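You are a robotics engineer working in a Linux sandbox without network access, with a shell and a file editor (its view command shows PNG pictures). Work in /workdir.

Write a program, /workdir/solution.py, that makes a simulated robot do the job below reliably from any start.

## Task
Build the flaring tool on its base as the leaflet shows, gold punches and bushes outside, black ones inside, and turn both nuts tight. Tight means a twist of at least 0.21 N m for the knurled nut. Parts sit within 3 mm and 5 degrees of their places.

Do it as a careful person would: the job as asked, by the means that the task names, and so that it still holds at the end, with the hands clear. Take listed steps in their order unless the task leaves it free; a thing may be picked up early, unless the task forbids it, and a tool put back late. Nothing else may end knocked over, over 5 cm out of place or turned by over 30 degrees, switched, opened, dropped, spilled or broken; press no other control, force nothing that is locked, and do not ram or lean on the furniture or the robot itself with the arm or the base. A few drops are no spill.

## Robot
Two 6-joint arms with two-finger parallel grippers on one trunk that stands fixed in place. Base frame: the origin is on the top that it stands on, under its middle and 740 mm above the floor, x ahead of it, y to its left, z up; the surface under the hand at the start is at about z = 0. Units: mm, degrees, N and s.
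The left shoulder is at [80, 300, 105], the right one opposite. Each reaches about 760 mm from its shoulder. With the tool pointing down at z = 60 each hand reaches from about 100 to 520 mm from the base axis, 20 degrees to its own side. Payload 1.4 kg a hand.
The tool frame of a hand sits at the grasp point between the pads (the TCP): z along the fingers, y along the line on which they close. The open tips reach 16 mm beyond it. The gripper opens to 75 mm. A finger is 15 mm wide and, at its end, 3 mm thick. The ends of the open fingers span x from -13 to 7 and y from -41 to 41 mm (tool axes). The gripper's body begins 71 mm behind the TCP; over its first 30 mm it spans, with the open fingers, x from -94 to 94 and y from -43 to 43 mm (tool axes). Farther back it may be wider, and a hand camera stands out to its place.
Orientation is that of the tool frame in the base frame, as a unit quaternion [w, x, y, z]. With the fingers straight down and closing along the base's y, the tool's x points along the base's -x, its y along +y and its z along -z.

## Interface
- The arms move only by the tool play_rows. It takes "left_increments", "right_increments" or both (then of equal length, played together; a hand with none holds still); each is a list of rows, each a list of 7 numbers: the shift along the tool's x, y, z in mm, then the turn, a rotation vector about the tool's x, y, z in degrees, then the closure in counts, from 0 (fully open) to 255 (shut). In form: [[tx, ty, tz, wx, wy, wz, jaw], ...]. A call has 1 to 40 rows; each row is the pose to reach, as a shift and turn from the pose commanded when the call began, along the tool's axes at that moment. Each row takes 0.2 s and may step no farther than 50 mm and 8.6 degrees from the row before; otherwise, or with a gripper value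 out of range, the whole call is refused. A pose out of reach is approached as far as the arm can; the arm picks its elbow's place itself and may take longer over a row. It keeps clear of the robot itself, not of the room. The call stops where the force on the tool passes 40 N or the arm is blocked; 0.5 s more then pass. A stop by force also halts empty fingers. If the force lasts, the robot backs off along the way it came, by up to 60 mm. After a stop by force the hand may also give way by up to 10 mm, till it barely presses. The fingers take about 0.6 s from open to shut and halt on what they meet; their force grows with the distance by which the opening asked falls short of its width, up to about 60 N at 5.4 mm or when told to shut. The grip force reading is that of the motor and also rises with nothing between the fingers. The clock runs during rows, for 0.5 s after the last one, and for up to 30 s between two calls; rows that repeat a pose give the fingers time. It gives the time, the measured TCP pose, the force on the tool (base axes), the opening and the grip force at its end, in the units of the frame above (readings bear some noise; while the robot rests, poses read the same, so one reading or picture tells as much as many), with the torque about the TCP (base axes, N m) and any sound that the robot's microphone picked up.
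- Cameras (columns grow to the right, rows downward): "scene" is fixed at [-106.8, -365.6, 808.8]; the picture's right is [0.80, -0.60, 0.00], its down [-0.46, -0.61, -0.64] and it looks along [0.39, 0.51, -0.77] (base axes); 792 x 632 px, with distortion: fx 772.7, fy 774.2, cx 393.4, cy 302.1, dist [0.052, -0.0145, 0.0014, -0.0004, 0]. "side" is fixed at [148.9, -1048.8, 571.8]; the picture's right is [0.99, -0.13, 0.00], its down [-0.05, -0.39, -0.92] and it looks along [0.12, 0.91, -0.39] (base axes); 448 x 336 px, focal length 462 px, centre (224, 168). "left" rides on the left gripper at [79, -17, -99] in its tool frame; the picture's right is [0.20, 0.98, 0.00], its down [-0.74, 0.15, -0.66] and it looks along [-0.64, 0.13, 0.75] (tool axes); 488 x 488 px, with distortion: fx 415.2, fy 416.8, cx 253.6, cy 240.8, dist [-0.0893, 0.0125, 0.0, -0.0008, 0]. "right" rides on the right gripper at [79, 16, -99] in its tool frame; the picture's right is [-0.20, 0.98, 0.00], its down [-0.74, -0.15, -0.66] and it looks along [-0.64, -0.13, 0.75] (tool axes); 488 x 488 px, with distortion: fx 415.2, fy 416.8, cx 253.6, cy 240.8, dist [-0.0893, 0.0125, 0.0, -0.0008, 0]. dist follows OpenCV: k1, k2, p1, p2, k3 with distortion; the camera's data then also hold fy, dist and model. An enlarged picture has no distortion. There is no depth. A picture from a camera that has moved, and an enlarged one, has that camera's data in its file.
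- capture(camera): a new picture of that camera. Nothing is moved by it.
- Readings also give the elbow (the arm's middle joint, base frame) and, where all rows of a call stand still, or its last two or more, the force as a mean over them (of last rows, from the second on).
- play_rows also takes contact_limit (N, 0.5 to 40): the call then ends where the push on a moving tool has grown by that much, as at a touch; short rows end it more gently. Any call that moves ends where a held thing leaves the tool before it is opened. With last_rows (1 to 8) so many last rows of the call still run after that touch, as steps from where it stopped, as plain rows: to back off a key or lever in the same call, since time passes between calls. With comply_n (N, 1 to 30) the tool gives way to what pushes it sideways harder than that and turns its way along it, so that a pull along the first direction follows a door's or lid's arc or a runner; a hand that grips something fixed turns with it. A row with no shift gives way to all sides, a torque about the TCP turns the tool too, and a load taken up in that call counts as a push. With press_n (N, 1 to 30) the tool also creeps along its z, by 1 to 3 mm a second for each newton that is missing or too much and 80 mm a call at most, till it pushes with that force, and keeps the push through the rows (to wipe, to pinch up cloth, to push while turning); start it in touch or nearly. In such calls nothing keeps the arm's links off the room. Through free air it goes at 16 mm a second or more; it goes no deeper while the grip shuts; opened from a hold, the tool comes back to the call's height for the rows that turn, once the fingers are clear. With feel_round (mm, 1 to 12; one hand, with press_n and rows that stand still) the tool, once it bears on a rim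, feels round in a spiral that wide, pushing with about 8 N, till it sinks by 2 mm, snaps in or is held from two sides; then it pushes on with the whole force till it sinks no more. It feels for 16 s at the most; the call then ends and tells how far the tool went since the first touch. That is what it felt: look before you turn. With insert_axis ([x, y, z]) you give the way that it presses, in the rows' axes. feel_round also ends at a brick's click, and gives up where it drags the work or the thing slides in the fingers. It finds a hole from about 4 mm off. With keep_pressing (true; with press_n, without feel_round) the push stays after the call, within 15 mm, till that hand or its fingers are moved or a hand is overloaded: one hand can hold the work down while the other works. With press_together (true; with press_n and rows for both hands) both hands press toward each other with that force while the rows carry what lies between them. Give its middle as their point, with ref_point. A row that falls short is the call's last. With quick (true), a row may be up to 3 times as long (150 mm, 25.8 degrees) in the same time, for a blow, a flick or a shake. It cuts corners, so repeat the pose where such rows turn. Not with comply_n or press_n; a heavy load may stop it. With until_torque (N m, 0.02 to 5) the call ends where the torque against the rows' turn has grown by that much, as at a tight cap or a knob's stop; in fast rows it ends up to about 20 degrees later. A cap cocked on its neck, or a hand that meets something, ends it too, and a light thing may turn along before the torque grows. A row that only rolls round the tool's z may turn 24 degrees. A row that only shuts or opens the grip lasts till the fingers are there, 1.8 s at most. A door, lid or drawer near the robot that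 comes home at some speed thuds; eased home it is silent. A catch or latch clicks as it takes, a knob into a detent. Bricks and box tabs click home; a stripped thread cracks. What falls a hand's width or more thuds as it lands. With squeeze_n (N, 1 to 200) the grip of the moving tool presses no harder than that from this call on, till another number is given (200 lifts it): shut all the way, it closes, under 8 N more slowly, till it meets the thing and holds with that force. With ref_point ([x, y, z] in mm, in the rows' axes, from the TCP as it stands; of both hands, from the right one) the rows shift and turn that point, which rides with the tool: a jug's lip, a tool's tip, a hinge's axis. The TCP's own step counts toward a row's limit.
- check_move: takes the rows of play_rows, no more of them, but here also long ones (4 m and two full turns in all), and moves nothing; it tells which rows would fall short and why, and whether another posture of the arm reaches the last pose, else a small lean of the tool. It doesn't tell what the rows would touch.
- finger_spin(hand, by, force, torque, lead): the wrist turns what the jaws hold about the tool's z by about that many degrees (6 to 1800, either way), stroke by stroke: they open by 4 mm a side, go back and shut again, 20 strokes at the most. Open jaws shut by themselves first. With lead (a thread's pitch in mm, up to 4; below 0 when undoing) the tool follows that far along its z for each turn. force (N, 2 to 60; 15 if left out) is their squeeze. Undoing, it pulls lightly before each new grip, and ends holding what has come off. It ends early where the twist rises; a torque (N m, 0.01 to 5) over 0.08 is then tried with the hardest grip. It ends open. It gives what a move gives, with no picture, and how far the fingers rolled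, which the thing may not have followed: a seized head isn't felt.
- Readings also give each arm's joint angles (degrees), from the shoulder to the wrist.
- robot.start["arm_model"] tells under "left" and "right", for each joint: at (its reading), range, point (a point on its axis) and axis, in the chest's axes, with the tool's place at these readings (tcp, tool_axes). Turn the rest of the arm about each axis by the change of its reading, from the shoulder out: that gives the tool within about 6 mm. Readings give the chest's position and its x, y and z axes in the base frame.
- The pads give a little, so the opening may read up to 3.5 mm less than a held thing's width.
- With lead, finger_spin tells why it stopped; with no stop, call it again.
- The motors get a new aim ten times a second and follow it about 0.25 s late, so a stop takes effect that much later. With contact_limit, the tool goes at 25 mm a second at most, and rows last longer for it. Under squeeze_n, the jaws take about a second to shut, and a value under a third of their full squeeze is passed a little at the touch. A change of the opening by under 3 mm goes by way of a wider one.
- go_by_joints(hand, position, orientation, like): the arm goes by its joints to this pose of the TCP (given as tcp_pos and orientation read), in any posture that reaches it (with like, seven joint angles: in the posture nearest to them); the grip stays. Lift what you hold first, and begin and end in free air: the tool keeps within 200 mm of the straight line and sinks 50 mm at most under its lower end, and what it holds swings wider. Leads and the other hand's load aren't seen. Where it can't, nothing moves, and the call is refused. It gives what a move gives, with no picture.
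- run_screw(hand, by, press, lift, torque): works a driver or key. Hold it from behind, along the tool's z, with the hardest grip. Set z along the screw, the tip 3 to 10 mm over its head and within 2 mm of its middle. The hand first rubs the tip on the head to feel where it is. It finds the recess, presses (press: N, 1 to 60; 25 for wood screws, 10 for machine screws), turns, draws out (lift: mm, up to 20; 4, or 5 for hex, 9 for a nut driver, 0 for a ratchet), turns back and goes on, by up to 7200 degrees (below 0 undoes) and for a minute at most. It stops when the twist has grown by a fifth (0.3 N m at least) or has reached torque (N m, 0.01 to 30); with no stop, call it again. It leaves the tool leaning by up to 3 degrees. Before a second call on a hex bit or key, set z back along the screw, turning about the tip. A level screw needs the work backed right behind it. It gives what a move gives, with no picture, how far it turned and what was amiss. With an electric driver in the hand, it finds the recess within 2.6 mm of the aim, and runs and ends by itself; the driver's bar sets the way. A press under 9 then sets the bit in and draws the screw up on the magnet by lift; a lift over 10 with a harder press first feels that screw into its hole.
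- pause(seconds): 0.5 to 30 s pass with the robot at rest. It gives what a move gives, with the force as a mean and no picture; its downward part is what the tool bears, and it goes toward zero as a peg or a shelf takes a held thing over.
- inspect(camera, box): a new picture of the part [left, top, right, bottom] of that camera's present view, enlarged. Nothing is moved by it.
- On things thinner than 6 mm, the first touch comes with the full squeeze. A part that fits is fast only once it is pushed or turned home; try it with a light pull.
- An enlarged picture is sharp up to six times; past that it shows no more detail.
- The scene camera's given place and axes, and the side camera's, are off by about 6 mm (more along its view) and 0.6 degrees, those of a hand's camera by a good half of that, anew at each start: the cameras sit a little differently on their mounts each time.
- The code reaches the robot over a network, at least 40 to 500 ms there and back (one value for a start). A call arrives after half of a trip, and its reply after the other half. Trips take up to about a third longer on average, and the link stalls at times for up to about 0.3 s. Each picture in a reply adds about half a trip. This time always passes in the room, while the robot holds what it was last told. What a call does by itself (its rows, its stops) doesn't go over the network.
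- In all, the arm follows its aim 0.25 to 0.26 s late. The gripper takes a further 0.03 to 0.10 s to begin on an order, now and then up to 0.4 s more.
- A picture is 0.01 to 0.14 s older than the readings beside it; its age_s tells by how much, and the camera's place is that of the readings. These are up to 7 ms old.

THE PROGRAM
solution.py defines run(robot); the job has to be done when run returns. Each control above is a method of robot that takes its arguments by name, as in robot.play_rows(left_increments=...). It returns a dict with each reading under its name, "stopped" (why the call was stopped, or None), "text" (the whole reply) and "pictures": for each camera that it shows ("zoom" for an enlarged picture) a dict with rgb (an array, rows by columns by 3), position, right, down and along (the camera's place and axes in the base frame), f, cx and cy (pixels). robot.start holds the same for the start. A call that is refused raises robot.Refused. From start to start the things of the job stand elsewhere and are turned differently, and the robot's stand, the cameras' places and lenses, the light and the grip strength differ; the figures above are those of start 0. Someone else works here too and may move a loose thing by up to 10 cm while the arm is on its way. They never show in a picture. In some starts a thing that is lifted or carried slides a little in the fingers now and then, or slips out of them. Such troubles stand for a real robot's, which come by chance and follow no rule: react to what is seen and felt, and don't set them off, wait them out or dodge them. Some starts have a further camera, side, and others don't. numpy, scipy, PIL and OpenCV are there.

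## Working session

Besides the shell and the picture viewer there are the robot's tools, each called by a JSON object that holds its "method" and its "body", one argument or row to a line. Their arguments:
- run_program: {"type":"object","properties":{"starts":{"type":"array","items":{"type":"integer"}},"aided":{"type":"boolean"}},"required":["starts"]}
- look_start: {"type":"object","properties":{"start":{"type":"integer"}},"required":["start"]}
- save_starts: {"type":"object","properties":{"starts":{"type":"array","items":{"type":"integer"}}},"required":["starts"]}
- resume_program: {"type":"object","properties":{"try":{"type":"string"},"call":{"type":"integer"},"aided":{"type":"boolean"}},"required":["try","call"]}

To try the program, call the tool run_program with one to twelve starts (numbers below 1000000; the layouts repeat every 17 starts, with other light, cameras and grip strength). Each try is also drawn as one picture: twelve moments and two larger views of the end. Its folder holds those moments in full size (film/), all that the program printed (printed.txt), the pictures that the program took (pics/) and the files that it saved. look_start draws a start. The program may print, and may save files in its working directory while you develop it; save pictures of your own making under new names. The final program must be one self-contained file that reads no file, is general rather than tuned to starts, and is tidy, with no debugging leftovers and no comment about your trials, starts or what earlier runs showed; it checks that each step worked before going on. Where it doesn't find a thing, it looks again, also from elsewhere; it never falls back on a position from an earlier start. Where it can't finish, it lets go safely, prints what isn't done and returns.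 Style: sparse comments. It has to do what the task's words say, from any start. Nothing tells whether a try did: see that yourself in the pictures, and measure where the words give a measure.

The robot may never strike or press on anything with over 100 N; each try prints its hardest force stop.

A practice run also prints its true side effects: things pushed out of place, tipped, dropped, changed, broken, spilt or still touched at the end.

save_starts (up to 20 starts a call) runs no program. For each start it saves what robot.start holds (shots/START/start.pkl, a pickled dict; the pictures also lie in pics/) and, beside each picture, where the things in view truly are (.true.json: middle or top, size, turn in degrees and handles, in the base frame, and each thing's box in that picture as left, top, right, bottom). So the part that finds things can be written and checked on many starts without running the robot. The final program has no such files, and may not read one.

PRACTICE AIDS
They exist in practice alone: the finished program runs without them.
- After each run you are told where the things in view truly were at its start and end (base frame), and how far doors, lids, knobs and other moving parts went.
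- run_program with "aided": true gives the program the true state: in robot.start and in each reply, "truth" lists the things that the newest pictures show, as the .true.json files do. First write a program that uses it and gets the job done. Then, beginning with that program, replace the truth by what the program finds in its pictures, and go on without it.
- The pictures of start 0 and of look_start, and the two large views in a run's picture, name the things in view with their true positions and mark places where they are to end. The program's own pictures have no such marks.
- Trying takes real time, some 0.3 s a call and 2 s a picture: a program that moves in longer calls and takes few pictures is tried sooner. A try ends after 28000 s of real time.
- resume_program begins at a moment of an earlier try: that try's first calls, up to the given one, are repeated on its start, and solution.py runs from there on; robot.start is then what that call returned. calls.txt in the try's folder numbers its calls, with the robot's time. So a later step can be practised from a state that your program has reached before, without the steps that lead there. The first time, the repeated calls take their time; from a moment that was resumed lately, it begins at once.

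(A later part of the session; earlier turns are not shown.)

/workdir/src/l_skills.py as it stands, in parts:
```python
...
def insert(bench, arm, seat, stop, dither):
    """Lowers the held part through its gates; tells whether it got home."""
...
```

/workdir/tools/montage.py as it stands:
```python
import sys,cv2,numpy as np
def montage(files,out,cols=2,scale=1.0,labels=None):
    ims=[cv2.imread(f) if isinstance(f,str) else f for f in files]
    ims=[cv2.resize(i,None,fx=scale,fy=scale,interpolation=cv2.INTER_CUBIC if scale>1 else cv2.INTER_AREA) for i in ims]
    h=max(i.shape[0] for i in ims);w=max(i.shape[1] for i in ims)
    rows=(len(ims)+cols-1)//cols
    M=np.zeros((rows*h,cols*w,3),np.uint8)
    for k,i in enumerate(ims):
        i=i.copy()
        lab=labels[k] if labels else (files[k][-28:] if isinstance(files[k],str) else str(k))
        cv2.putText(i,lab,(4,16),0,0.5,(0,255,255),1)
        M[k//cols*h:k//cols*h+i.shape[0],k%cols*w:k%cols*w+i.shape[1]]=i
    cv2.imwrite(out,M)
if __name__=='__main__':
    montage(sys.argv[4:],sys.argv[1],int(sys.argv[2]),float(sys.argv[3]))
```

{"method": "run_program", "body": {
  "starts": [48,36,34,35,37,42]
}}

```text
start 48: the program ran to its end; ended at 6158 s after 3173 calls; force stops 0; side effects: none; picture: runs/029_start48/film.png
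truly, at the start (base frame, mm): tool base middle [225.0, 53.0, 58.0], turned -147.0 degrees; die plate middle [214.0, -181.0, 7.0], turned -62.0 degrees; punch plate middle [419.0, -324.0, 29.0], turned -111.0 degrees; backing plate middle [499.0, -354.0, 26.0], turned -111.0 degrees; gold die bush middle [304.0, 355.0, 34.0], turned -92.0 degrees; gold punch middle [376.0, 500.0, 5.0], turned 79.0 degrees; black die bush middle [301.0, 252.0, 34.0], turned -92.0 degrees; black punch middle [444.0, 408.0, 5.0], turned 103.0 degrees; black die bush middle [299.0, 200.0, 34.0], turned -92.0 degrees; black punch middle [629.0, 355.0, 5.0], turned -19.0 degrees; gold die bush middle [302.0, 304.0, 34.0], turned -92.0 degrees; gold punch middle [566.0, 336.0, 5.0], turned 16.0 degrees; dowel pin middle [303.0, 412.0, 20.0], turned -33.0 degrees; brass collar middle [406.0, 300.0, 40.0], turned -92.0 degrees; die spring middle [458.0, 298.0, 54.0], turned -92.0 degrees; dowel pin middle [376.0, 436.0, 20.0], turned -156.0 degrees
truly, at the end (base frame, mm): tool base middle [222.0, 53.0, 58.0], turned -146.0 degrees; die plate middle [222.0, 53.0, 29.0], turned -146.0 degrees; punch plate middle [223.0, 53.0, 77.0], turned -146.0 degrees; backing plate middle [223.0, 52.0, 101.0], turned -147.0 degrees; brass collar middle [288.0, 98.0, 27.0], turned 79.0 degrees; die spring middle [289.0, 98.0, 51.0], turned -131.0 degrees; brass collar middle [156.0, 8.0, 27.0], turned 64.0 degrees; die spring middle [157.0, 8.0, 51.0], turned -161.0 degrees; knurled nut middle [288.0, 98.0, 121.0], turned 149.0 degrees; knurled nut middle [156.0, 8.0, 107.0], turned -49.0 degrees; tool parts block middle [379.0, 275.0, 21.0], turned -92.0 degrees; tool plate rest middle [419.0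, -324.0, 11.0], turned -111.0 degrees
Setback: the black punch is not where it was
Setback: the black punch is not where it was
Setback: the black punch is not where it was
Setback: the black punch is not where it was
Setback: the nut does not get tight
Setback: the nut does not get tight
Setback: the nut does not get tight
Setback: the nut does not get tight
Setback: the nut does not get tight
Setback: the nut does not get tight
Setback: the nut does not get tight
Setback: the nut does not get tight
Setback: the nut does not get tight
Setback: the nut does not get tight
Not done (too many setbacks). Not fitted: none. Nuts not tight: 1.

start 36: the program ran to its end; ended at 7077 s after 2963 calls; force stops 0; side effects: none; picture: runs/029_start36/film.png
truly, at the start (base frame, mm): tool base middle [369.0, 121.0, 58.0], turned -90.0 degrees; die plate middle [318.0, -160.0, 17.0], turned 147.0 degrees; punch plate middle [455.0, -233.0, 29.0], turned -84.0 degrees; backing plate middle [540.0, -224.0, 26.0], turned -84.0 degrees; gold die bush middle [291.0, 474.0, 34.0], turned -82.0 degrees; gold punch middle [254.0, -7.0, 5.0], turned -137.0 degrees; black die bush middle [306.0, 371.0, 34.0], turned -82.0 degrees; black punch middle [635.0, 454.0, 5.0], turned 143.0 degrees; black die bush middle [313.0, 320.0, 34.0], turned -82.0 degrees; black punch middle [442.0, 217.0, 5.0], turned 12.0 degrees; gold die bush middle [298.0, 423.0, 34.0], turned -82.0 degrees; gold punch middle [239.0, 108.0, 5.0], turned -168.0 degrees; dowel pin middle [440.0, 261.0, 20.0], turned 117.0 degrees; brass collar middle [401.0, 438.0, 40.0], turned -82.0 degrees; die spring middle [453.0, 445.0, 54.0], turned -82.0 degrees; dowel pin middle [491.0, 233.0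, 20.0], turned -115.0 degrees
truly, at the end (base frame, mm): tool base middle [208.0, 75.0, 58.0], turned -151.0 degrees; die plate middle [208.0, 75.0, 29.0], turned -151.0 degrees; punch plate middle [209.0, 75.0, 77.0], turned -151.0 degrees; backing plate middle [209.0, 74.0, 101.0], turned 28.0 degrees; gold punch middle [180.0, 59.0, 74.0], turned -125.0 degrees; black punch middle [199.0, 70.0, 74.0], turned -144.0 degrees; gold punch middle [238.0, 91.0, 74.0], turned 77.0 degrees; dowel pin middle [164.0, 51.0, 26.0], turned -4.0 degrees; brass collar middle [279.0, 113.0, 27.0], turned -136.0 degrees; die spring middle [279.0, 114.0, 51.0], turned -152.0 degrees; dowel pin middle [252.0, 99.0, 26.0], turned -5.0 degrees; brass collar middle [138.0, 37.0, 27.0], turned 58.0 degrees; die spring middle [138.0, 37.0, 51.0], turned -167.0 degrees; knurled nut middle [278.0, 113.0, 121.0], turned 152.0 degrees; knurled nut middle [138.0, 37.0, 107.0], turned -81.0 degrees; tool parts block middle [379.0, 409.0, 21.0], turned -82.0 degrees
Setback: the gold punch cannot be fitted as it is held
Setback: the nut does not get tight
Setback: the nut does not get tight
Setback: the nut does not get tight
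Setback: the nut does not get tight
Setback: the nut does not get tight
Setback: the nut does not get tight
Setback: the nut does not get tight
Setback: the nut does not get tight
Setback: the nut does not get tight
Setback: the nut does not get tight
Not done (too many setbacks). Not fitted: none. Nuts not tight: 1.

start 34: the program ran to its end; ended at 518 s after 257 calls; force stops 1, the hardest at 42 N; side effects: ft dowel1 is still touched; picture: runs/029_start34/film.png
truly, at the start (base frame, mm): tool base middle [255.0, 111.0, 58.0], turned 150.0 degrees; die plate middle [218.0, -187.0, 7.0], turned -87.0 degrees; punch plate middle [448.0, 133.0, 7.0], turned -119.0 degrees; backing plate middle [509.0, -121.0, 26.0], turned -77.0 degrees; gold die bush middle [317.0, 458.0, 34.0], turned -90.0 degrees; gold punch middle [554.0, 218.0, 5.0], turned -71.0 degrees; black die bush middle [317.0, 354.0, 34.0], turned -90.0 degrees; black punch middle [231.0, 313.0, 5.0], turned -57.0 degrees; black die bush middle [317.0, 302.0, 34.0], turned -90.0 degrees; black punch middle [549.0, 372.0, 5.0], turned 14.0 degrees; gold die bush middle [317.0, 406.0, 34.0], turned -90.0 degrees; brass collar middle [421.0, 406.0, 40.0], turned -90.0 degrees; die spring middle [473.0, 406.0, 54.0], turned -90.0 degrees; dowel pin middle [324.0, 510.0, 20.0], turned 60.0 degrees; brass collar middle [421.0, 354.0, 40.0], turned -90.0 degrees; die spring middle [473.0, 354.0, 54.0], turned -90.0 degrees
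truly, at the end (base frame, mm): tool base middle [183.0, 71.0, 58.0], turned 150.0 degrees; die plate middle [218.0, -187.0, 7.0], turned -87.0 degrees; punch plate middle [448.0, 133.0, 7.0], turned -119.0 degrees; backing plate middle [509.0, -121.0, 26.0], turned -77.0 degrees; gold die bush middle [317.0, 458.0, 34.0], turned -90.0 degrees; gold punch middle [554.0, 218.0, 5.0], turned -71.0 degrees; black die bush middle [317.0, 354.0, 34.0], turned -90.0 degrees; black punch middle [231.0, 313.0, 5.0], turned -57.0 degrees; black die bush middle [317.0, 302.0, 34.0], turned -90.0 degrees; black punch middle [549.0, 372.0, 5.0], turned 14.0 degrees; gold die bush middle [317.0, 406.0, 34.0], turned -90.0 degrees; gold punch middle [339.0, 246.0, 5.0], turned -134.0 degrees; dowel pin middle [227.0, 47.0, 26.0], turned 165.0 degrees; brass collar middle [421.0, 406.0, 40.0], turned -90.0 degrees; die spring middle [473.0, 406.0, 54.0], turned -90.0 degrees; dowel pin middle [183.0, -399.0, 163.0], turned -136.0 degrees
Setback: the base is not where it was
Setback: the dowel did not stay where it was put
Setback: the dowel cannot be fitted as it is held
Setback: no place to lay down the dowel
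Setback: no place to lay down the dowel
Setback: no place to lay down the dowel
Setback: no place to lay down the dowel
Setback: no place to lay down the dowel
Setback: no place to lay down the dowel
Setback: no place to lay down the dowel
Not done (too many setbacks). Not fitted: dowel, die plate, black bush, black bush, gold bush, gold bush, collar, collar, spring, spring, punch plate, black punch, black punch, gold punch, gold punch, backing plate, nut, nut. Nuts not tight: 2.
While leaving: no place to lay down the dowel

start 35: the program ran to its end; ended at 1935 s after 1299 calls; force stops 0; side effects: none; picture: runs/029_start35/film.png
truly, at the start (base frame, mm): tool base middle [467.0, -111.0, 58.0], turned -120.0 degrees; die plate middle [336.0, -173.0, 7.0], turned 95.0 degrees; punch plate middle [165.0, -409.0, 13.0], turned -106.0 degrees; backing plate middle [393.0, -467.0, 26.0], turned -112.0 degrees; gold die bush middle [317.0, 208.0, 34.0], turned -90.0 degrees; gold punch middle [224.0, 9.0, 5.0], turned 161.0 degrees; black die bush middle [317.0, 104.0, 34.0], turned -90.0 degrees; black punch middle [192.0, 135.0, 5.0], turned 92.0 degrees; black die bush middle [317.0, 52.0, 34.0], turned -90.0 degrees; black punch middle [134.0, -6.0, 5.0], turned 150.0 degrees; gold die bush middle [317.0, 156.0, 34.0], turned -90.0 degrees; gold punch middle [493.0, 312.0, 5.0], turned 143.0 degrees; dowel pin middle [267.0, 268.0, 20.0], turned 91.0 degrees; brass collar middle [421.0, 156.0, 40.0], turned -90.0 degrees; die spring middle [473.0, 156.0, 54.0], turned -90.0 degrees; dowel pin middle [263.0, 59.0, 20.0], turned -21.0 degrees
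truly, at the end (base frame, mm): tool base middle [228.0, -73.0, 58.0], turned 171.0 degrees; die plate middle [228.0, -74.0, 29.0], turned -9.0 degrees; punch plate middle [228.0, -73.0, 77.0], turned 171.0 degrees; backing plate middle [227.0, -74.0, 102.0], turned -10.0 degrees; gold punch middle [261.0, -79.0, 74.0], turned -69.0 degrees; black punch middle [239.0, -75.0, 74.0], turned 4.0 degrees; black punch middle [217.0, -72.0, 74.0], turned -54.0 degrees; dowel pin middle [277.0, -81.0, 26.0], turned -84.0 degrees; brass collar middle [148.0, -61.0, 27.0], turned -159.0 degrees; die spring middle [307.0, -85.0, 51.0], turned -128.0 degrees; dowel pin middle [178.0, -66.0, 26.0], turned 152.0 degrees; brass collar middle [307.0, -85.0, 27.0], turned -114.0 degrees; die spring middle [149.0, -61.0, 51.0], turned -159.0 degrees; knurled nut middle [266.0, -172.0, 8.0], turned 12.0 degrees; knurled nut middle [149.0, -61.0, 106.0], turned 73.0 degrees; tool plate rest middle [313.0, -435.0, 11.0], turned -112.0 degrees
Setback: the nut is not where it was
Setback: the nut is not where it was
Setback: the nut is not where it was
Setback: the nut is not where it was
Setback: the nut is not where it was
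Setback: the nut is not where it was
Setback: the nut is not where it was
Setback: the nut is not where it was
Setback: the nut is not where it was
Setback: the nut is not where it was
Not done (too many setbacks). Not fitted: none. Nuts not tight: 1.

start 37: the program ran to its end; ended at 6738 s after 3074 calls; force stops 1, the hardest at 53 N; side effects: none; picture: runs/029_start37/film.png
truly, at the start (base frame, mm): tool base middle [436.0, 155.0, 58.0], turned 75.0 degrees; die plate middle [190.0, -168.0, 7.0], turned -171.0 degrees; punch plate middle [178.0, 71.0, 7.0], turned 25.0 degrees; backing plate middle [459.0, -186.0, 26.0], turned -95.0 degrees; gold die bush middle [267.0, 508.0, 34.0], turned -90.0 degrees; gold punch middle [370.0, 288.0, 5.0], turned -93.0 degrees; black die bush middle [267.0, 404.0, 34.0], turned -90.0 degrees; black punch middle [282.0, 187.0, 5.0], turned -38.0 degrees; black die bush middle [267.0, 352.0, 34.0], turned -90.0 degrees; black punch middle [233.0, 175.0, 5.0], turned -166.0 degrees; gold die bush middle [267.0, 456.0, 34.0], turned -90.0 degrees; gold punch middle [484.0, 525.0, 5.0], turned -152.0 degrees; dowel pin middle [188.0, 420.0, 20.0], turned -2.0 degrees; brass collar middle [371.0, 456.0, 40.0], turned -90.0 degrees; die spring middle [423.0, 456.0, 54.0], turned -90.0 degrees; dowel pin middle [241.0, 271.0, 20.0], turned 165.0 degrees
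truly, at the end (base frame, mm): tool base middle [225.0, 9.0, 58.0], turned 36.0 degrees; die plate middle [225.0, 9.0, 29.0], turned -144.0 degrees; punch plate middle [225.0, 9.0, 77.0], turned -144.0 degrees; backing plate middle [225.0, 8.0, 101.0], turned -145.0 degrees; black punch middle [234.0, 16.0, 74.0], turned -20.0 degrees; brass collar middle [289.0, 56.0, 27.0], turned -159.0 degrees; die spring middle [289.0, 57.0, 51.0], turned -159.0 degrees; dowel pin middle [184.0, -20.0, 26.0], turned 157.0 degrees; brass collar middle [160.0, -38.0, 27.0], turned 36.0 degrees; die spring middle [160.0, -38.0, 51.0], turned -174.0 degrees; knurled nut middle [289.0, 56.0, 121.0], turned 178.0 degrees; knurled nut middle [160.0, -38.0, 107.0], turned -141.0 degrees; tool parts block middle [345.0, 430.0, 21.0], turned -90.0 degrees; tool plate rest middle [373.0, -178.0, 11.0], turned -95.0 degrees
Setback: the left arm was stopped: stopped in row 22 (left hand): the force on the tool passed its limit at 53 N (the readings are from after the stop); the commanded pose is now the measured one
Setback: the nut does not get tight
Setback: the nut does not get tight
Setback: the nut does not get tight
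Setback: the nut does not get tight
Setback: the nut does not get tight
Setback: the nut does not get tight
Setback: the nut does not get tight
Setback: the nut does not get tight
Setback: the nut does not get tight
Setback: the nut does not get tight
Not done (too many setbacks). Not fitted: none. Nuts not tight: 1.

start 42: the program ran to its end; ended at 5612 s after 2690 calls; force stops 0; side effects: none; picture: runs/029_start42/film.png
truly, at the start (base frame, mm): tool base middle [481.0, -73.0, 58.0], turned -75.0 degrees; die plate middle [217.0, -171.0, 7.0], turned -153.0 degrees; punch plate middle [375.0, -392.0, 29.0], turned -88.0 degrees; backing plate middle [461.0, -389.0, 26.0], turned -88.0 degrees; gold die bush middle [332.0, 244.0, 34.0], turned -86.0 degrees; gold punch middle [352.0, -232.0, 5.0], turned 153.0 degrees; black die bush middle [339.0, 140.0, 34.0], turned -86.0 degrees; black punch middle [392.0, 347.0, 5.0], turned -145.0 degrees; black die bush middle [342.0, 88.0, 34.0], turned -86.0 degrees; black punch middle [640.0, 213.0, 5.0], turned -157.0 degrees; gold die bush middle [335.0, 192.0, 34.0], turned -86.0 degrees; gold punch middle [245.0, 321.0, 5.0], turned 74.0 degrees; dowel pin middle [427.0, 306.0, 20.0], turned 3.0 degrees; brass collar middle [439.0, 199.0, 40.0], turned -86.0 degrees; die spring middle [491.0, 202.0, 54.0], turned -86.0 degrees; dowel pin middle [260.0, 43.0, 20.0], turned 7.0 degrees
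truly, at the end (base frame, mm): tool base middle [202.0, -64.0, 58.0], turned -13.0 degrees; die plate middle [202.0, -65.0, 29.0], turned 167.0 degrees; punch plate middle [202.0, -64.0, 77.0], turned -13.0 degrees; backing plate middle [203.0, -63.0, 101.0], turned -14.0 degrees; gold die bush middle [171.0, -57.0, 35.0], turned -117.0 degrees; gold punch middle [170.0, -57.0, 74.0], turned -26.0 degrees; black die bush middle [192.0, -62.0, 35.0], turned -118.0 degrees; black die bush middle [213.0, -67.0, 35.0], turned -103.0 degrees; black punch middle [191.0, -62.0, 74.0], turned 67.0 degrees; gold die bush middle [235.0, -72.0, 35.0], turned -73.0 degrees; dowel pin middle [154.0, -53.0, 26.0], turned 137.0 degrees; brass collar middle [124.0, -46.0, 27.0], turned -148.0 degrees; die spring middle [124.0, -46.0, 51.0], turned -164.0 degrees; dowel pin middle [251.0, -76.0, 26.0], turned -6.0 degrees; brass collar middle [280.0, -83.0, 27.0], turned -118.0 degrees; die spring middle [280.0, -82.0, 51.0], turned -133.0 degrees
Setback: the nut does not get tight
Setback: the nut does not get tight
Setback: the nut does not get tight
Setback: the nut does not get tight
Setback: the nut does not get tight
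Setback: the nut does not get tight
Setback: the nut does not get tight
Setback: the nut does not get tight
Setback: the nut does not get tight
Setback: the nut does not get tight
Not done (too many setbacks). Not fitted: none. Nuts not tight: 1.
```

```bash
cd /workdir; for s in 48 36 37; do echo "-- $s"; awk '/== nut/{f=1} f' runs/029_start$s/log.txt | grep -v "checkpoint\|STOP" | head -46 | cut -c1-150 | grep -v "fit#.*nut.*XX"; done | head -100
```

```text
-- 48
1244 1349 == nut left [445.8 194.   43. ] seat 3 [ 0.  0.  7.  0. 10. -0.]
1247 1357    fit#991 nut           sup 0.78 sc 0.41 n 316 [ 1.2  0.4  0.3 -0.  -0.2  0. ] [0.2 0.1 0.3]
1248 1359    fit#993 nut           sup 0.84 sc 0.44 n 466 [-0.1  0.8  0.1 -0.  -0.1  0. ] [0.2 0.  0.2]
1250 1362   at [-0.3 -0.4  0.4  0.1  0.1 -0. ]
1253 1364   grip 30.2
1256 1366    fit#999 nut           sup 0.85 sc 0.50 n 428 [ 1.3  0.1 -0.1 -0.2  0.2  0. ] [0.1 0.1 0.2]
1256 1366   place 2.9767760114636554 0.0 [-72.1   7.9  94.8  67.3   1.2  -0.1]
1260 1370    fit#1001 nut           sup 0.83 sc 0.48 n 428 [ 0.   0.  -0.  -0.1  0.   0. ] [0.1 0.1 0.2]
1261 1370    fit#1002 base          sup 0.81 sc 0.43 n 519 [-1.5  0.5  0.5  0.4  0.3  0.6] [0.1 0.2 0.5]
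1262 1372    fit#1004 base          sup 0.85 sc 0.43 n 495 [-2.8 -0.6 -0.3  0.1 -0.   0.4] [0.1 0.2 0.5]
1266 1377   at gate 6 [ 0.2 -0.5 -0.5]
1270 1379   probe [-0.6  1.4  0.5] [-0.6, 3.5, 2.4]
1272 1380   home [-0.3  1.6  0.3] [0.7, -2.2, 8.8]
1275 1383    fit#1015 base          sup 0.85 sc 0.43 n 396 [0.8 0.6 0.1 0.2 0.3 0.1] [0.2 0.3 0.5]
1275 1383    fit#1015 nut           sup 0.81 sc 0.46 n 156 [-0.2 -0.  -0.7 -0.1 -0.1  0. ] [0.2 0.2 0.4]
1275 1383 == nut left [452.  349.8  43. ] seat 3 [ 0.  0.  7. -0. 10.  0.]
1278 1387    fit#1017 nut           sup 0.79 sc 0.42 n 316 [ 0.5  1.1  0.1  0.1 -0.1 -0. ] [0.2 0.1 0.3]
1279 1389    fit#1019 nut           sup 0.80 sc 0.45 n 466 [-0.5  0.9  0.2  0.1  0.   0. ] [0.1 0.1 0.2]
1280 1391   at [ 0.   0.1 -0.5  0.3 -0.1  0.1]
1282 1393   grip 30.2
1284 1395    fit#1024 nut           sup 0.85 sc 0.49 n 428 [ 0.6  0.1 -0.3 -0.3  0.2  0.1] [0.1 0.1 0.2]
1284 1395   place 3.0770281944691935 0.0 [-42.3   7.5  95.8  67.3   1.   -0.5]
1287 1398    fit#1026 nut           sup 0.86 sc 0.49 n 428 [ 0.  0. -0. -0.  0.  0.] [0.1 0.1 0.2]
1288 1398    fit#1027 base          sup 0.84 sc 0.43 n 384 [ 1.2  1.  -0.1  0.1  0.1 -0. ] [0.3 0.3 0.5]
1290 1400    fit#1029 base          sup 0.82 sc 0.41 n 374 [ 1.2  1.5 -0.3  0.1  0.   0. ] [0.3 0.3 0.5]
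1293 1405   at gate 6 [-0.2  0.  -1. ]
1296 1407   probe [-0.9  0.4  0.5] [1.6, -1.3, 2.8]
1299 1408   home [-0.5  1.2  0.5] [3.4, -1.6, 7.7]
1302 1411    fit#1040 base          sup 0.86 sc 0.44 n 272 [ 0.4  0.9 -0.2  0.2  0.  -0.1] [0.5 0.3 0.6]
1302 1411    fit#1040 nut           sup 0.85 sc 0.49 n 157 [ 0.3  0.4  0.1 -0.1  0.1  0. ] [0.2 0.2 0.4]
1305 1415    fit#1042 nut           sup 0.82 sc 0.47 n 463 [ 0.3  2.3 -0.3 -0.1  0.   0. ] [0.1 0.1 0.2]
1311 1419   grip 30.2
1332 1426   stroke [148.3   9.9 110.7] 239 0.1 None
1337 1435    fit#1049 nut           sup 0.80 sc 0.46 n 466 [-0.8 -0.  -0.7 -0.2  0.1  0. ] [0.1 0.1 0.2]
1343 1439   grip 30.2
1364 1446   stroke [147.5   9.9 110. ] 239 0.02 None
1369 1455    fit#1057 nut           sup 0.83 sc 0.47 n 465 [ 0.4  0.  -1.1 -0.2  0.1  0. ] [0.1 0.1 0.2]
1376 1459   grip 30.2
1399 1466   stroke [147.9   9.9 108.9] 239 0.08 None
1405 1474    fit#1064 nut           sup 0.82 sc 0.47 n 465 [-0.  -0.1 -0.7 -0.2  0.1  0. ] [0.1 0.1 0.1]
1411 1479   grip 30.2
1434 1486   stroke [147.8   9.8 108.2] 240 0.06 None
1439 1494    fit#1072 nut           sup 0.84 sc 0.46 n 465 [-0.7 -0.1 -1.  -0.2  0.2  0. ] [0.1 0.1 0.1]
1446 1499   grip 30.2
1468 1507   stroke [147.1   9.6 107.2] 239 0.08 None
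1474 1515    fit#1081 nut           sup 0.82 sc 0.46 n 465 [ 0.6  0.3 -1.1 -0.3  0.2  0. ] [0.1 0.1 0.1]
-- 36
1395 1548 == nut left [476.9 342.2  43. ] seat 2 [-0.  0. 11. -0. 20. -0.]
1399 1557    fit#876 nut           sup 0.84 sc 0.42 n 319 [ 0.6  0.6 -0.8 -0.1  0.3  0. ] [0.3 0.1 0.3]
1400 1559    fit#878 nut           sup 0.82 sc 0.46 n 483 [ 0.4  0.2  0.   0.  -0.1  0. ] [0.2 0.1 0.2]
1402 1564   at [-0.2 -0.5 -0.7  0.   0.   0.2]
1405 1567   grip 31.0
1408 1569    fit#884 nut           sup 0.85 sc 0.50 n 495 [ 0.4  0.1 -0.1 -0.1 -0.1  0.1] [0.1 0.1 0.2]
1408 1569   place 2.885321614879003 0.0 [-70.3  -8.2 110.7  57.9   2.6   5.5]
1412 1574    fit#886 nut           sup 0.84 sc 0.54 n 495 [ 0. -0. -0. -0. -0.  0.] [0.1 0.1 0.2]
1414 1574    fit#887 base          sup 0.85 sc 0.44 n 627 [ 0.3 -1.9 -0.5  0.1  0.   0.2] [0.2 0.3 0.4]
1416 1577    fit#889 base          sup 0.84 sc 0.44 n 618 [ 0.5 -1.6 -0.7  0.1  0.   0.3] [0.2 0.3 0.3]
1419 1581   at gate 6 [-0.3  0.3 -0.3]
1422 1583   probe [-0.4  1.4  0.8] [0.2, -3.9, 6.2]
1426 1584   home [-0.5  1.4  0.6] [0.7, -1.8, 8.5]
1431 1589    fit#897 base          sup 0.77 sc 0.42 n 397 [ 0.6 -1.  -0.5  0.2  0.1  0.3] [0.2 0.3 0.5]
1431 1589    fit#897 nut           sup 0.91 sc 0.58 n 156 [-0.   0.1 -0.3 -0.1 -0.   0. ] [0.2 0.3 0.3]
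1432 1589 == nut left [454.7 496.6  43. ] seat 3 [ 0. -0. 11.  0. 20.  0.]
1435 1595    fit#899 nut           sup 0.85 sc 0.45 n 318 [ 1.1 -0.4 -1.  -0.2  0.2  0. ] [0.2 0.1 0.3]
1436 1597    fit#901 nut           sup 0.86 sc 0.48 n 466 [ 0.2  0.1 -0.4  0.1 -0.1 -0. ] [0.2 0.1 0.2]
1438 1601   at [ 0.7 -0.   0.7 -0.   0.1  0.1]
1441 1604   grip 30.2
1444 1606    fit#907 nut           sup 0.85 sc 0.50 n 442 [-0.   0.1 -0.6 -0.  -0.1  0. ] [0.1 0.1 0.2]
1444 1606   place 2.7569857939687883 0.0 [-39.1  -3.9 107.5  57.1  -2.4  -7.5]
1448 1611    fit#909 nut           sup 0.84 sc 0.50 n 442 [ 0.  0. -0. -0.  0.  0.] [0.1 0.1 0.2]
1450 1611    fit#910 base          sup 0.87 sc 0.47 n 502 [ 1.1 -0.5 -0.9  0.1  0.2  0.1] [0.3 0.3 0.4]
1453 1614    fit#912 base          sup 0.85 sc 0.46 n 496 [ 1.5 -0.4 -1.   0.1  0.2  0.2] [0.3 0.3 0.4]
1459 1622   at gate 6 [-0.1 -0.3 -0.5]
1463 1624   probe [-1.4  0.6  1. ] [1.2, -2.1, 6.0]
1468 1625   home [-1.9  0.   0.7] [-3.7, 3.1, 4.8]
1475 1630    fit#923 base          sup 0.90 sc 0.45 n 210 [ 0.4  0.3 -0.6  0.1  0.1 -0.1] [0.7 0.4 0.6]
1475 1630    fit#923 nut           sup 0.90 sc 0.57 n 156 [ 0.1  0.3  0.2 -0.   0.1  0. ] [0.3 0.2 0.3]
1478 1635    fit#925 nut           sup 0.83 sc 0.47 n 462 [-0.3  0.1 -0.8 -0.2 -0.1  0. ] [0.1 0.1 0.2]
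1486 1642   grip 30.7
1513 1650   stroke [149.   38.3 110.2] 240 0.21 None
1520 1659    fit#933 nut           sup 0.80 sc 0.47 n 464 [-0.4  0.  -0.7 -0.2 -0.1  0. ] [0.1 0.1 0.2]
1526 1664   grip 30.7
1549 1672   stroke [148.6  38.3 109.5] 240 0.06 None
1555 1681    fit#940 nut           sup 0.79 sc 0.46 n 467 [ 1.  -0.1 -1.1 -0.3 -0.  -0. ] [0.1 0.1 0.2]
1561 1686   grip 30.7
1584 1694   stroke [149.6  38.1 108.4] 239 0.04 None
1590 1703    fit#947 nut           sup 0.80 sc 0.46 n 466 [-1.   0.2 -0.8 -0.2 -0.1  0. ] [0.1 0.1 0.2]
1597 1709   grip 30.7
1632 1717   stroke [148.6  38.3 107.6] 239 0.17 None
1644 1727    fit#955 nut           sup 0.83 sc 0.46 n 466 [ 0.1 -0.2 -1.1 -0.3 -0.   0. ] [0.1 0.1 0.2]
1652 1733   grip 30.7
1676 1740   stroke [148.7  38.1 106.5] 239 0.08 None
1683 1750    fit#963 nut           sup 0.80 sc 0.46 n 466 [ 0.9  0.4 -1.  -0.3 -0.   0. ] [0.1 0.1 0.2]
-- 37
1179 1427 == nut left [420.2 353.9  43. ] seat 2 [ 0.  0.  7.  0. 10.  0.]
1183 1435    fit#895 nut           sup 0.83 sc 0.38 n 316 [ 1.3 -0.2 -0.5 -0.1  0.1  0. ] [0.2 0.1 0.3]
1185 1437    fit#897 nut           sup 0.87 sc 0.45 n 463 [-0.2 -0.9  0.1  0.1 -0.1  0. ] [0.2 0.1 0.2]
1186 1441   at [ 0.3  0.1 -0.6  0.1 -0.   0. ]
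1188 1443   grip 30.4
```

```bash
cd /workdir; for s in 48 36 37 42 35; do echo "-- $s"; grep "stroke\|SETBACK the nut" runs/029_start$s/log.txt | head -17 | cut -c1-110 | sed 's/stopped in row/row/'; done
```

```text
-- 48
1332 1426   stroke [148.3   9.9 110.7] 239 0.1 None
1364 1446   stroke [147.5   9.9 110. ] 239 0.02 None
1399 1466   stroke [147.9   9.9 108.9] 239 0.08 None
1434 1486   stroke [147.8   9.8 108.2] 240 0.06 None
1468 1507   stroke [147.1   9.6 107.2] 239 0.08 None
1502 1525   stroke [147.7   9.9 106. ] 239 0.07 None
1554 1552   stroke [147.5   9.5 104.8] 239 0.06 None
1626 1578   stroke [147.4  10.1 104.3] 239 0.09 None
1685 1605   stroke [147.5   9.7 103. ] 239 0.02 None
1746 1632   stroke [148.1  10.2 102.1] 240 0.02 None
1819 1658   stroke [147.5   9.8 101.4] 239 0.06 None
1874 1679   stroke [148.1  10.4 100.2] 151 -0.04 row 40 (left hand): the torque grew by the amount 
1891 1690   stroke [147.3  10.2  99.3] 1 0.0 row 4 (left hand): the torque grew by the amount asked
1932 1709   stroke [281.5  96.2 113.6] 240 0.12 None
1973 1730   stroke [280.9  95.7 114.1] 240 0.06 None
2011 1750   stroke [280.6  96.  114.1] 240 0.07 None
2052 1770   stroke [280.3  96.1 113.9] 240 0.04 None
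-- 36
1513 1650   stroke [149.   38.3 110.2] 240 0.21 None
1549 1672   stroke [148.6  38.3 109.5] 240 0.06 None
1584 1694   stroke [149.6  38.1 108.4] 239 0.04 None
1632 1717   stroke [148.6  38.3 107.6] 239 0.17 None
1676 1740   stroke [148.7  38.1 106.5] 239 0.08 None
1715 1762   stroke [149.6  38.4 105.5] 240 -0.03 None
1779 1791   stroke [148.6  38.4 104.5] 239 0.14 None
1865 1820   stroke [148.5  38.2 103.6] 240 0.07 None
1937 1848   stroke [149.   38.1 102.4] 239 0.07 None
2002 1876   stroke [149.   38.2 101.5] 239 0.0 None
2072 1906   stroke [148.8  38.2 100.6] 239 0.09 None
2141 1934   stroke [148.6  38.   99.7] 158 0.1 row 4 (left hand): the torque grew by the amount ask
2171 1951   stroke [148.9  38.2  99. ] 6 0.03 row 5 (left hand): the torque grew by the amount aske
2223 1973   stroke [288.7 114.9 113.4] 240 0.09 None
2272 1995   stroke [288.9 114.7 113.9] 240 0.11 None
2322 2017   stroke [288.1 114.1 113.4] 239 0.07 None
2386 2040   stroke [288.3 113.9 113.8] 239 0.05 None
-- 37
1279 1523   stroke [153.8 -34.8 112.2] 240 -0.03 None
1311 1545   stroke [154.3 -35.  111.2] 240 0.09 None
1344 1565   stroke [154.7 -35.1 110.4] 239 0.15 None
1377 1587   stroke [154.6 -35.2 109.6] 239 0.14 None
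1412 1607   stroke [154.6 -35.2 108.5] 239 0.15 None
1450 1627   stroke [154.6 -34.9 107.2] 240 0.12 None
1489 1649   stroke [154.7 -35.3 106.3] 240 0.07 None
1526 1669   stroke [155.  -34.9 105.6] 239 0.09 None
1582 1696   stroke [155.  -35.3 104.4] 240 0.1 None
1654 1723   stroke [154.8 -35.1 103.6] 239 0.09 None
1711 1750   stroke [154.9 -35.5 102.4] 240 0.01 None
1769 1775   stroke [154.6 -35.2 101.5] 206 0.11 row 15 (right hand): the torque grew by the amount 
1792 1789   stroke [154.8 -35.5 100.7] 1 0.09 row 4 (right hand): the torque grew by the amount ask
1846 1819   stroke [288.2  54.4 114.3] 239 0.1 None
1887 1840   stroke [287.8  54.6 114.6] 240 0.06 None
1930 1863   stroke [287.2  54.4 114.8] 239 0.08 None
1966 1886   stroke [287.4  54.1 114.9] 239 0.07 None
-- 42
1180 1165   stroke [291.3 -80.9 110.9] 240 0.04 None
1215 1183   stroke [292.1 -81.5 110.1] 240 0.02 None
1252 1203   stroke [292.3 -81.5 109. ] 240 0.05 None
1287 1222   stroke [292.1 -81.7 108.2] 240 0.17 None
1322 1241   stroke [292.4 -81.6 107.2] 239 0.04 None
1355 1260   stroke [292.2 -81.8 106.1] 240 0.05 None
1390 1278   stroke [292.4 -81.8 105.2] 240 -0.08 None
1452 1303   stroke [292.1 -81.2 104.3] 239 0.02 None
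1517 1328   stroke [292.4 -81.7 103.2] 239 0.04 None
1574 1353   stroke [292.5 -81.5 102.3] 239 -0.03 None
1653 1378   stroke [292.2 -81.4 101.1] 240 0.05 None
1699 1398   stroke [292.7 -81.3 100.1] 142 -0.02 row 39 (right hand): the torque grew by the amount
1715 1409   stroke [292.5 -81.6  99.6] 2 0.06 row 4 (right hand): the torque grew by the amount ask
1752 1427   stroke [135.5 -41.1 115.3] 239 0.05 None
1793 1446   stroke [137.5 -41.9 115.7] 240 0.05 None
1845 1465   stroke [137.  -41.8 116. ] 240 0.05 None
1896 1485   stroke [137.2 -41.7 115.9] 240 0.1 None
-- 35
1228 1326   stroke [149.  -61.6 111.9] 240 0.13 None
1262 1346   stroke [149.9 -62.2 110.8] 240 0.05 None
1294 1365   stroke [149.8 -62.  110. ] 240 0.17 None
1327 1385   stroke [149.7 -62.1 109. ] 240 0.09 None
1358 1403   stroke [150.  -62.4 108. ] 240 0.13 None
1391 1423   stroke [149.9 -62.4 106.9] 239 0.13 None
1428 1443   stroke [150.1 -62.2 106. ] 239 0.1 None
1490 1468   stroke [150.1 -62.3 104.9] 239 0.1 None
1548 1494   stroke [149.7 -62.3 103.8] 239 0.04 None
1605 1519   stroke [149.9 -62.2 102.8] 240 0.16 None
1676 1545   stroke [150.  -62.  101.9] 240 0.09 None
1745 1571   stroke [150.  -62.1 100.9] 240 0.14 None
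1795 1591   stroke [149.9 -62.4 100. ] 143 0.05 row 39 (right hand): the torque grew by the amount 
1816 1601   stroke [149.9 -62.2  99.3] 2 0.07 row 4 (right hand): the torque grew by the amount ask
1866 1621   stroke [306.1 -84.5 117.1] 234 0.04 None
1892 1629 SETBACK the nut is not where it was
1922 1664 SETBACK the nut is not where it was
```

```bash
cd /workdir
grep -h "nut \[\|turned\|pause" runs/024_start14/log.txt | cut -c1-150 | tail -14; ls runs/024_start14; cat runs/024_start14/printed.txt | head; python3 tools/montage.py /tmp/m.png 2 1 $(ls runs/029_start48/film/* | tail -2); ls runs/029_start48/film; du -sh runs; df -h /workdir | tail -1
```

```text
 321  816 turned 473 [281.6  96.3 125. ] [-50.    2.6 102.7  75.3   0.7 114.6] [-3.6, 3.4, -0.1] [-0.22, -0.24, 0.06] 30.6
 327  825 nut [280.7  97.1 103.9] 0.28958399984201777
 357  835 turned 479 [280.7  96.5 124. ] [-49.9   2.5 103.   75.2   1.  114.7] [0.6, -2.9, 2.2] [-0.15, 0.0, 0.06] 30.6
 364  844 nut [280.2  96.3 103.2] 0.4464645422503009
 395  856 turned 486 [280.8  96.  124. ] [-50.    2.7 102.7  75.3   0.8 114.4] [1.9, -2.5, 1.5] [-0.21, -0.1, 0.11] 30.7
 401  864 nut [280.   96.2 102.2] 0.6130221776441632
 420  872 turned 492 [281.7  94.7 123.4] [-43.   16.8  86.5  76.9   0.3   1.7] [2.3, -1.7, 2.2] [0.03, 0.02, -0.06] 30.4
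 426  874 pause 493 [281.7  94.7 123.4] [-43.   16.8  86.5  76.9   0.3   1.7] [2.5, -0.9, 1.5] [-0.01, 0.03, 0.0] 30.4
 431  880 nut [280.6  96.4 102.2] 0.8368747276795975
 442  886 turned 500 [281.2  96.9 123.7] [-34.2   9.   96.2  76.    0.7 -76.2] [3.0, -1.7, 2.0] [0.05, -0.04, -0.09] 30.7
 447  888 pause 501 [281.1  96.9 123.7] [-34.2   9.   96.2  76.    0.7 -76.2] [2.3, -1.9, 1.1] [0.03, 0.03, -0.05] 30.7
 450  892 nut [280.   95.8 102. ] 0.8264156848786016
 461  897 turned 507 [281.   97.  123.6] [-34.3   8.6  96.6  75.9   0.3 -78.3] [3.5, -2.3, 1.5] [0.04, 0.04, -0.13] 30.6
 468  899 pause 508 [280.9  97.  123.6] [-34.3   8.6  96.6  75.9   0.3 -78.3] [3.0, -1.6, 2.1] [0.12, 0.1, -0.08] 30.6
calls.txt
film
film.png
fits
log.txt
pics
printed.txt
solution.py
state
00_0s.png
01_625s.png
02_1416s.png
03_2259s.png
04_3035s.png
05_3478s.png
06_4345s.png
07_4804s.png
08_5247s.png
09_5270s.png
10_5721s.png
11_6158s.png
3.9G	runs
/dev/vda        252G  5.6G   76G   7% /
```

View /workdir/runs/029_start48/film.png

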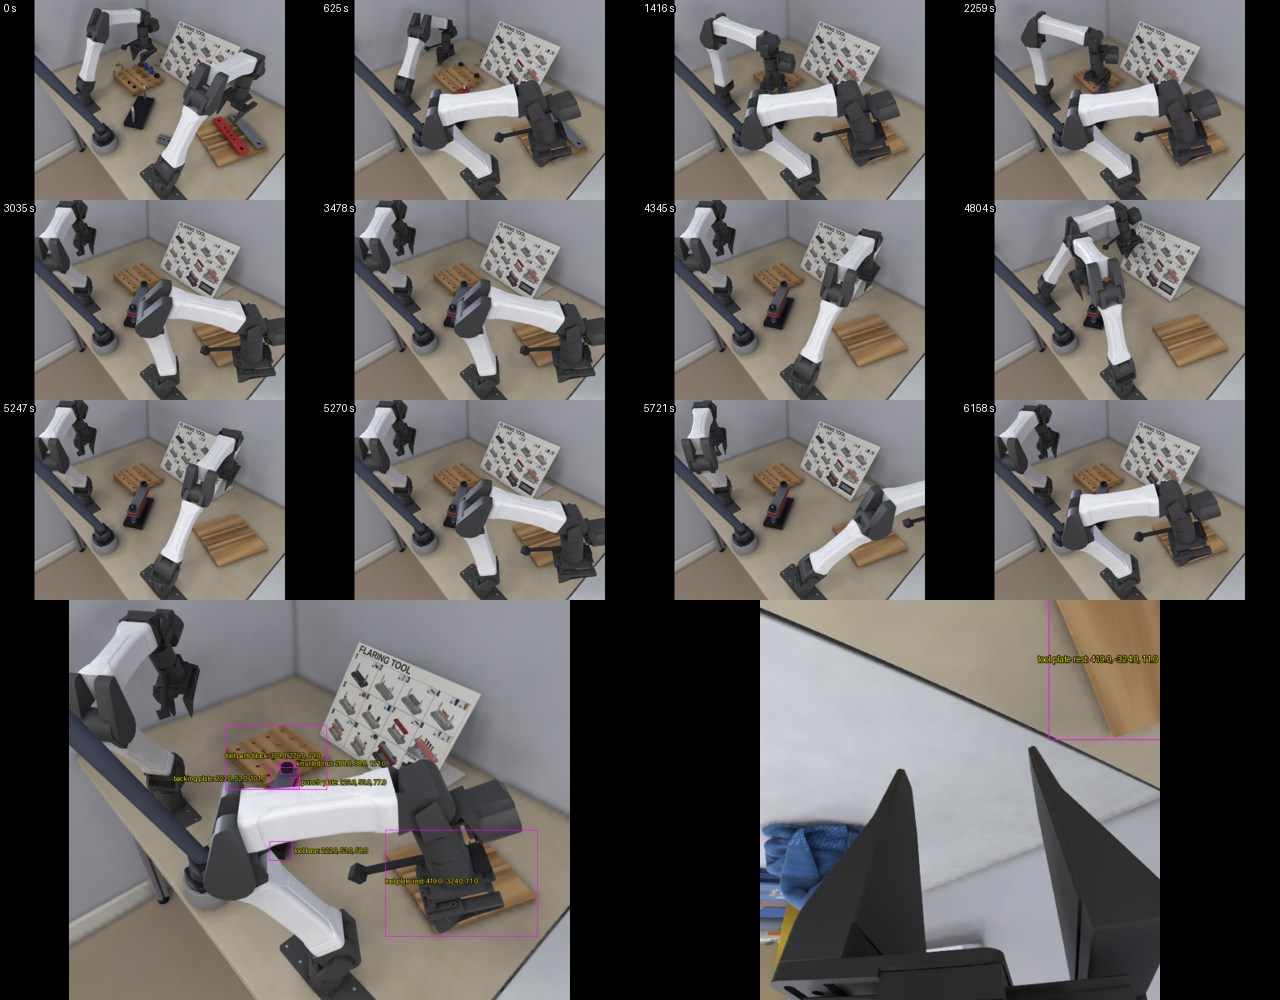

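```bash
cd /workdir; grep -n "SETBACK the nut" runs/029_start48/log.txt | head -2; sed -n '/SETBACK the nut/,+8p' runs/029_start48/log.txt | head -12 | cut -c1-140; ls runs/029_start48/pics | awk -F_ '$1>1310 && $1<1345' | grep png | head -20
```

```text
1062:2737 2110 SETBACK the nut does not get tight
1125:3588 2553 SETBACK the nut does not get tight
2737 2110 SETBACK the nut does not get tight
2781 2143    fit#1356 base          sup 0.68 sc 0.38 n 552 [ 0.8  2.5 -0.1  0.   0.   0.3] [0.7 0.9 0.9]
2781 2143    fit#1356 board         sup 0.97 sc 0.47 n 196 [-0.3 -0.5  0.2  0.  -0.   0. ] [0.9 1.4 1. ]
2786 2148    fit#1359 nut           sup 0.55 sc 0.27 n 462 [ 1.5  0.8 -0.2  0.1 -0.1  0. ] [0.  0.2 0.2]
2797 2154   grip 30.2
2826 2161   stroke [281.5  97.3 113.9] 240 0.07 None
2832 2170    fit#1368 nut           sup 0.55 sc 0.27 n 465 [-1.3 -0.5  0.   0.1 -0.1  0. ] [0.  0.1 0.2]
2838 2174   grip 30.2
2865 2182   stroke [280.2  96.8 114. ] 239 0.05 None
3588 2553 SETBACK the nut does not get tight
3621 2586    fit#1556 base          sup 0.74 sc 0.39 n 552 [ 0.7  2.7 -0.1  0.   0.   0.4] [0.7 0.9 0.9]
3621 2586    fit#1556 board         sup 0.97 sc 0.47 n 196 [-0.3 -0.5  0.2  0.  -0.   0. ] [0.9 1.4 1. ]
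1315_zoom.png
1323_zoom.png
1332_zoom.png
1341_zoom.png
```

```bash
cd /workdir; python3 - <<'E'
import cv2,glob,sys
sys.path.insert(0,'tools'); from montage import montage
fs=[sorted(glob.glob('runs/029_start48/pics/*_zoom.png'),key=lambda f:abs(int(f.split('/')[-1].split('_')[0])-n))[0] for n in (1042,1140,1160)]
a=cv2.imread(glob.glob('runs/029_start48/film/08*')[0]); print(a.shape)
ims=[cv2.resize(cv2.imread(f),(440,440)) for f in fs]
h,w=a.shape[:2]; ims.append(cv2.resize(a[int(h*.3):int(h*.7),int(w*.3):int(w*.3+h*.4)],(440,440),interpolation=cv2.INTER_CUBIC))
montage(ims,'/tmp/m.png',4,0.8,[f[-14:] for f in fs]+['film'])
E
```

```text
(400, 640, 3)
```

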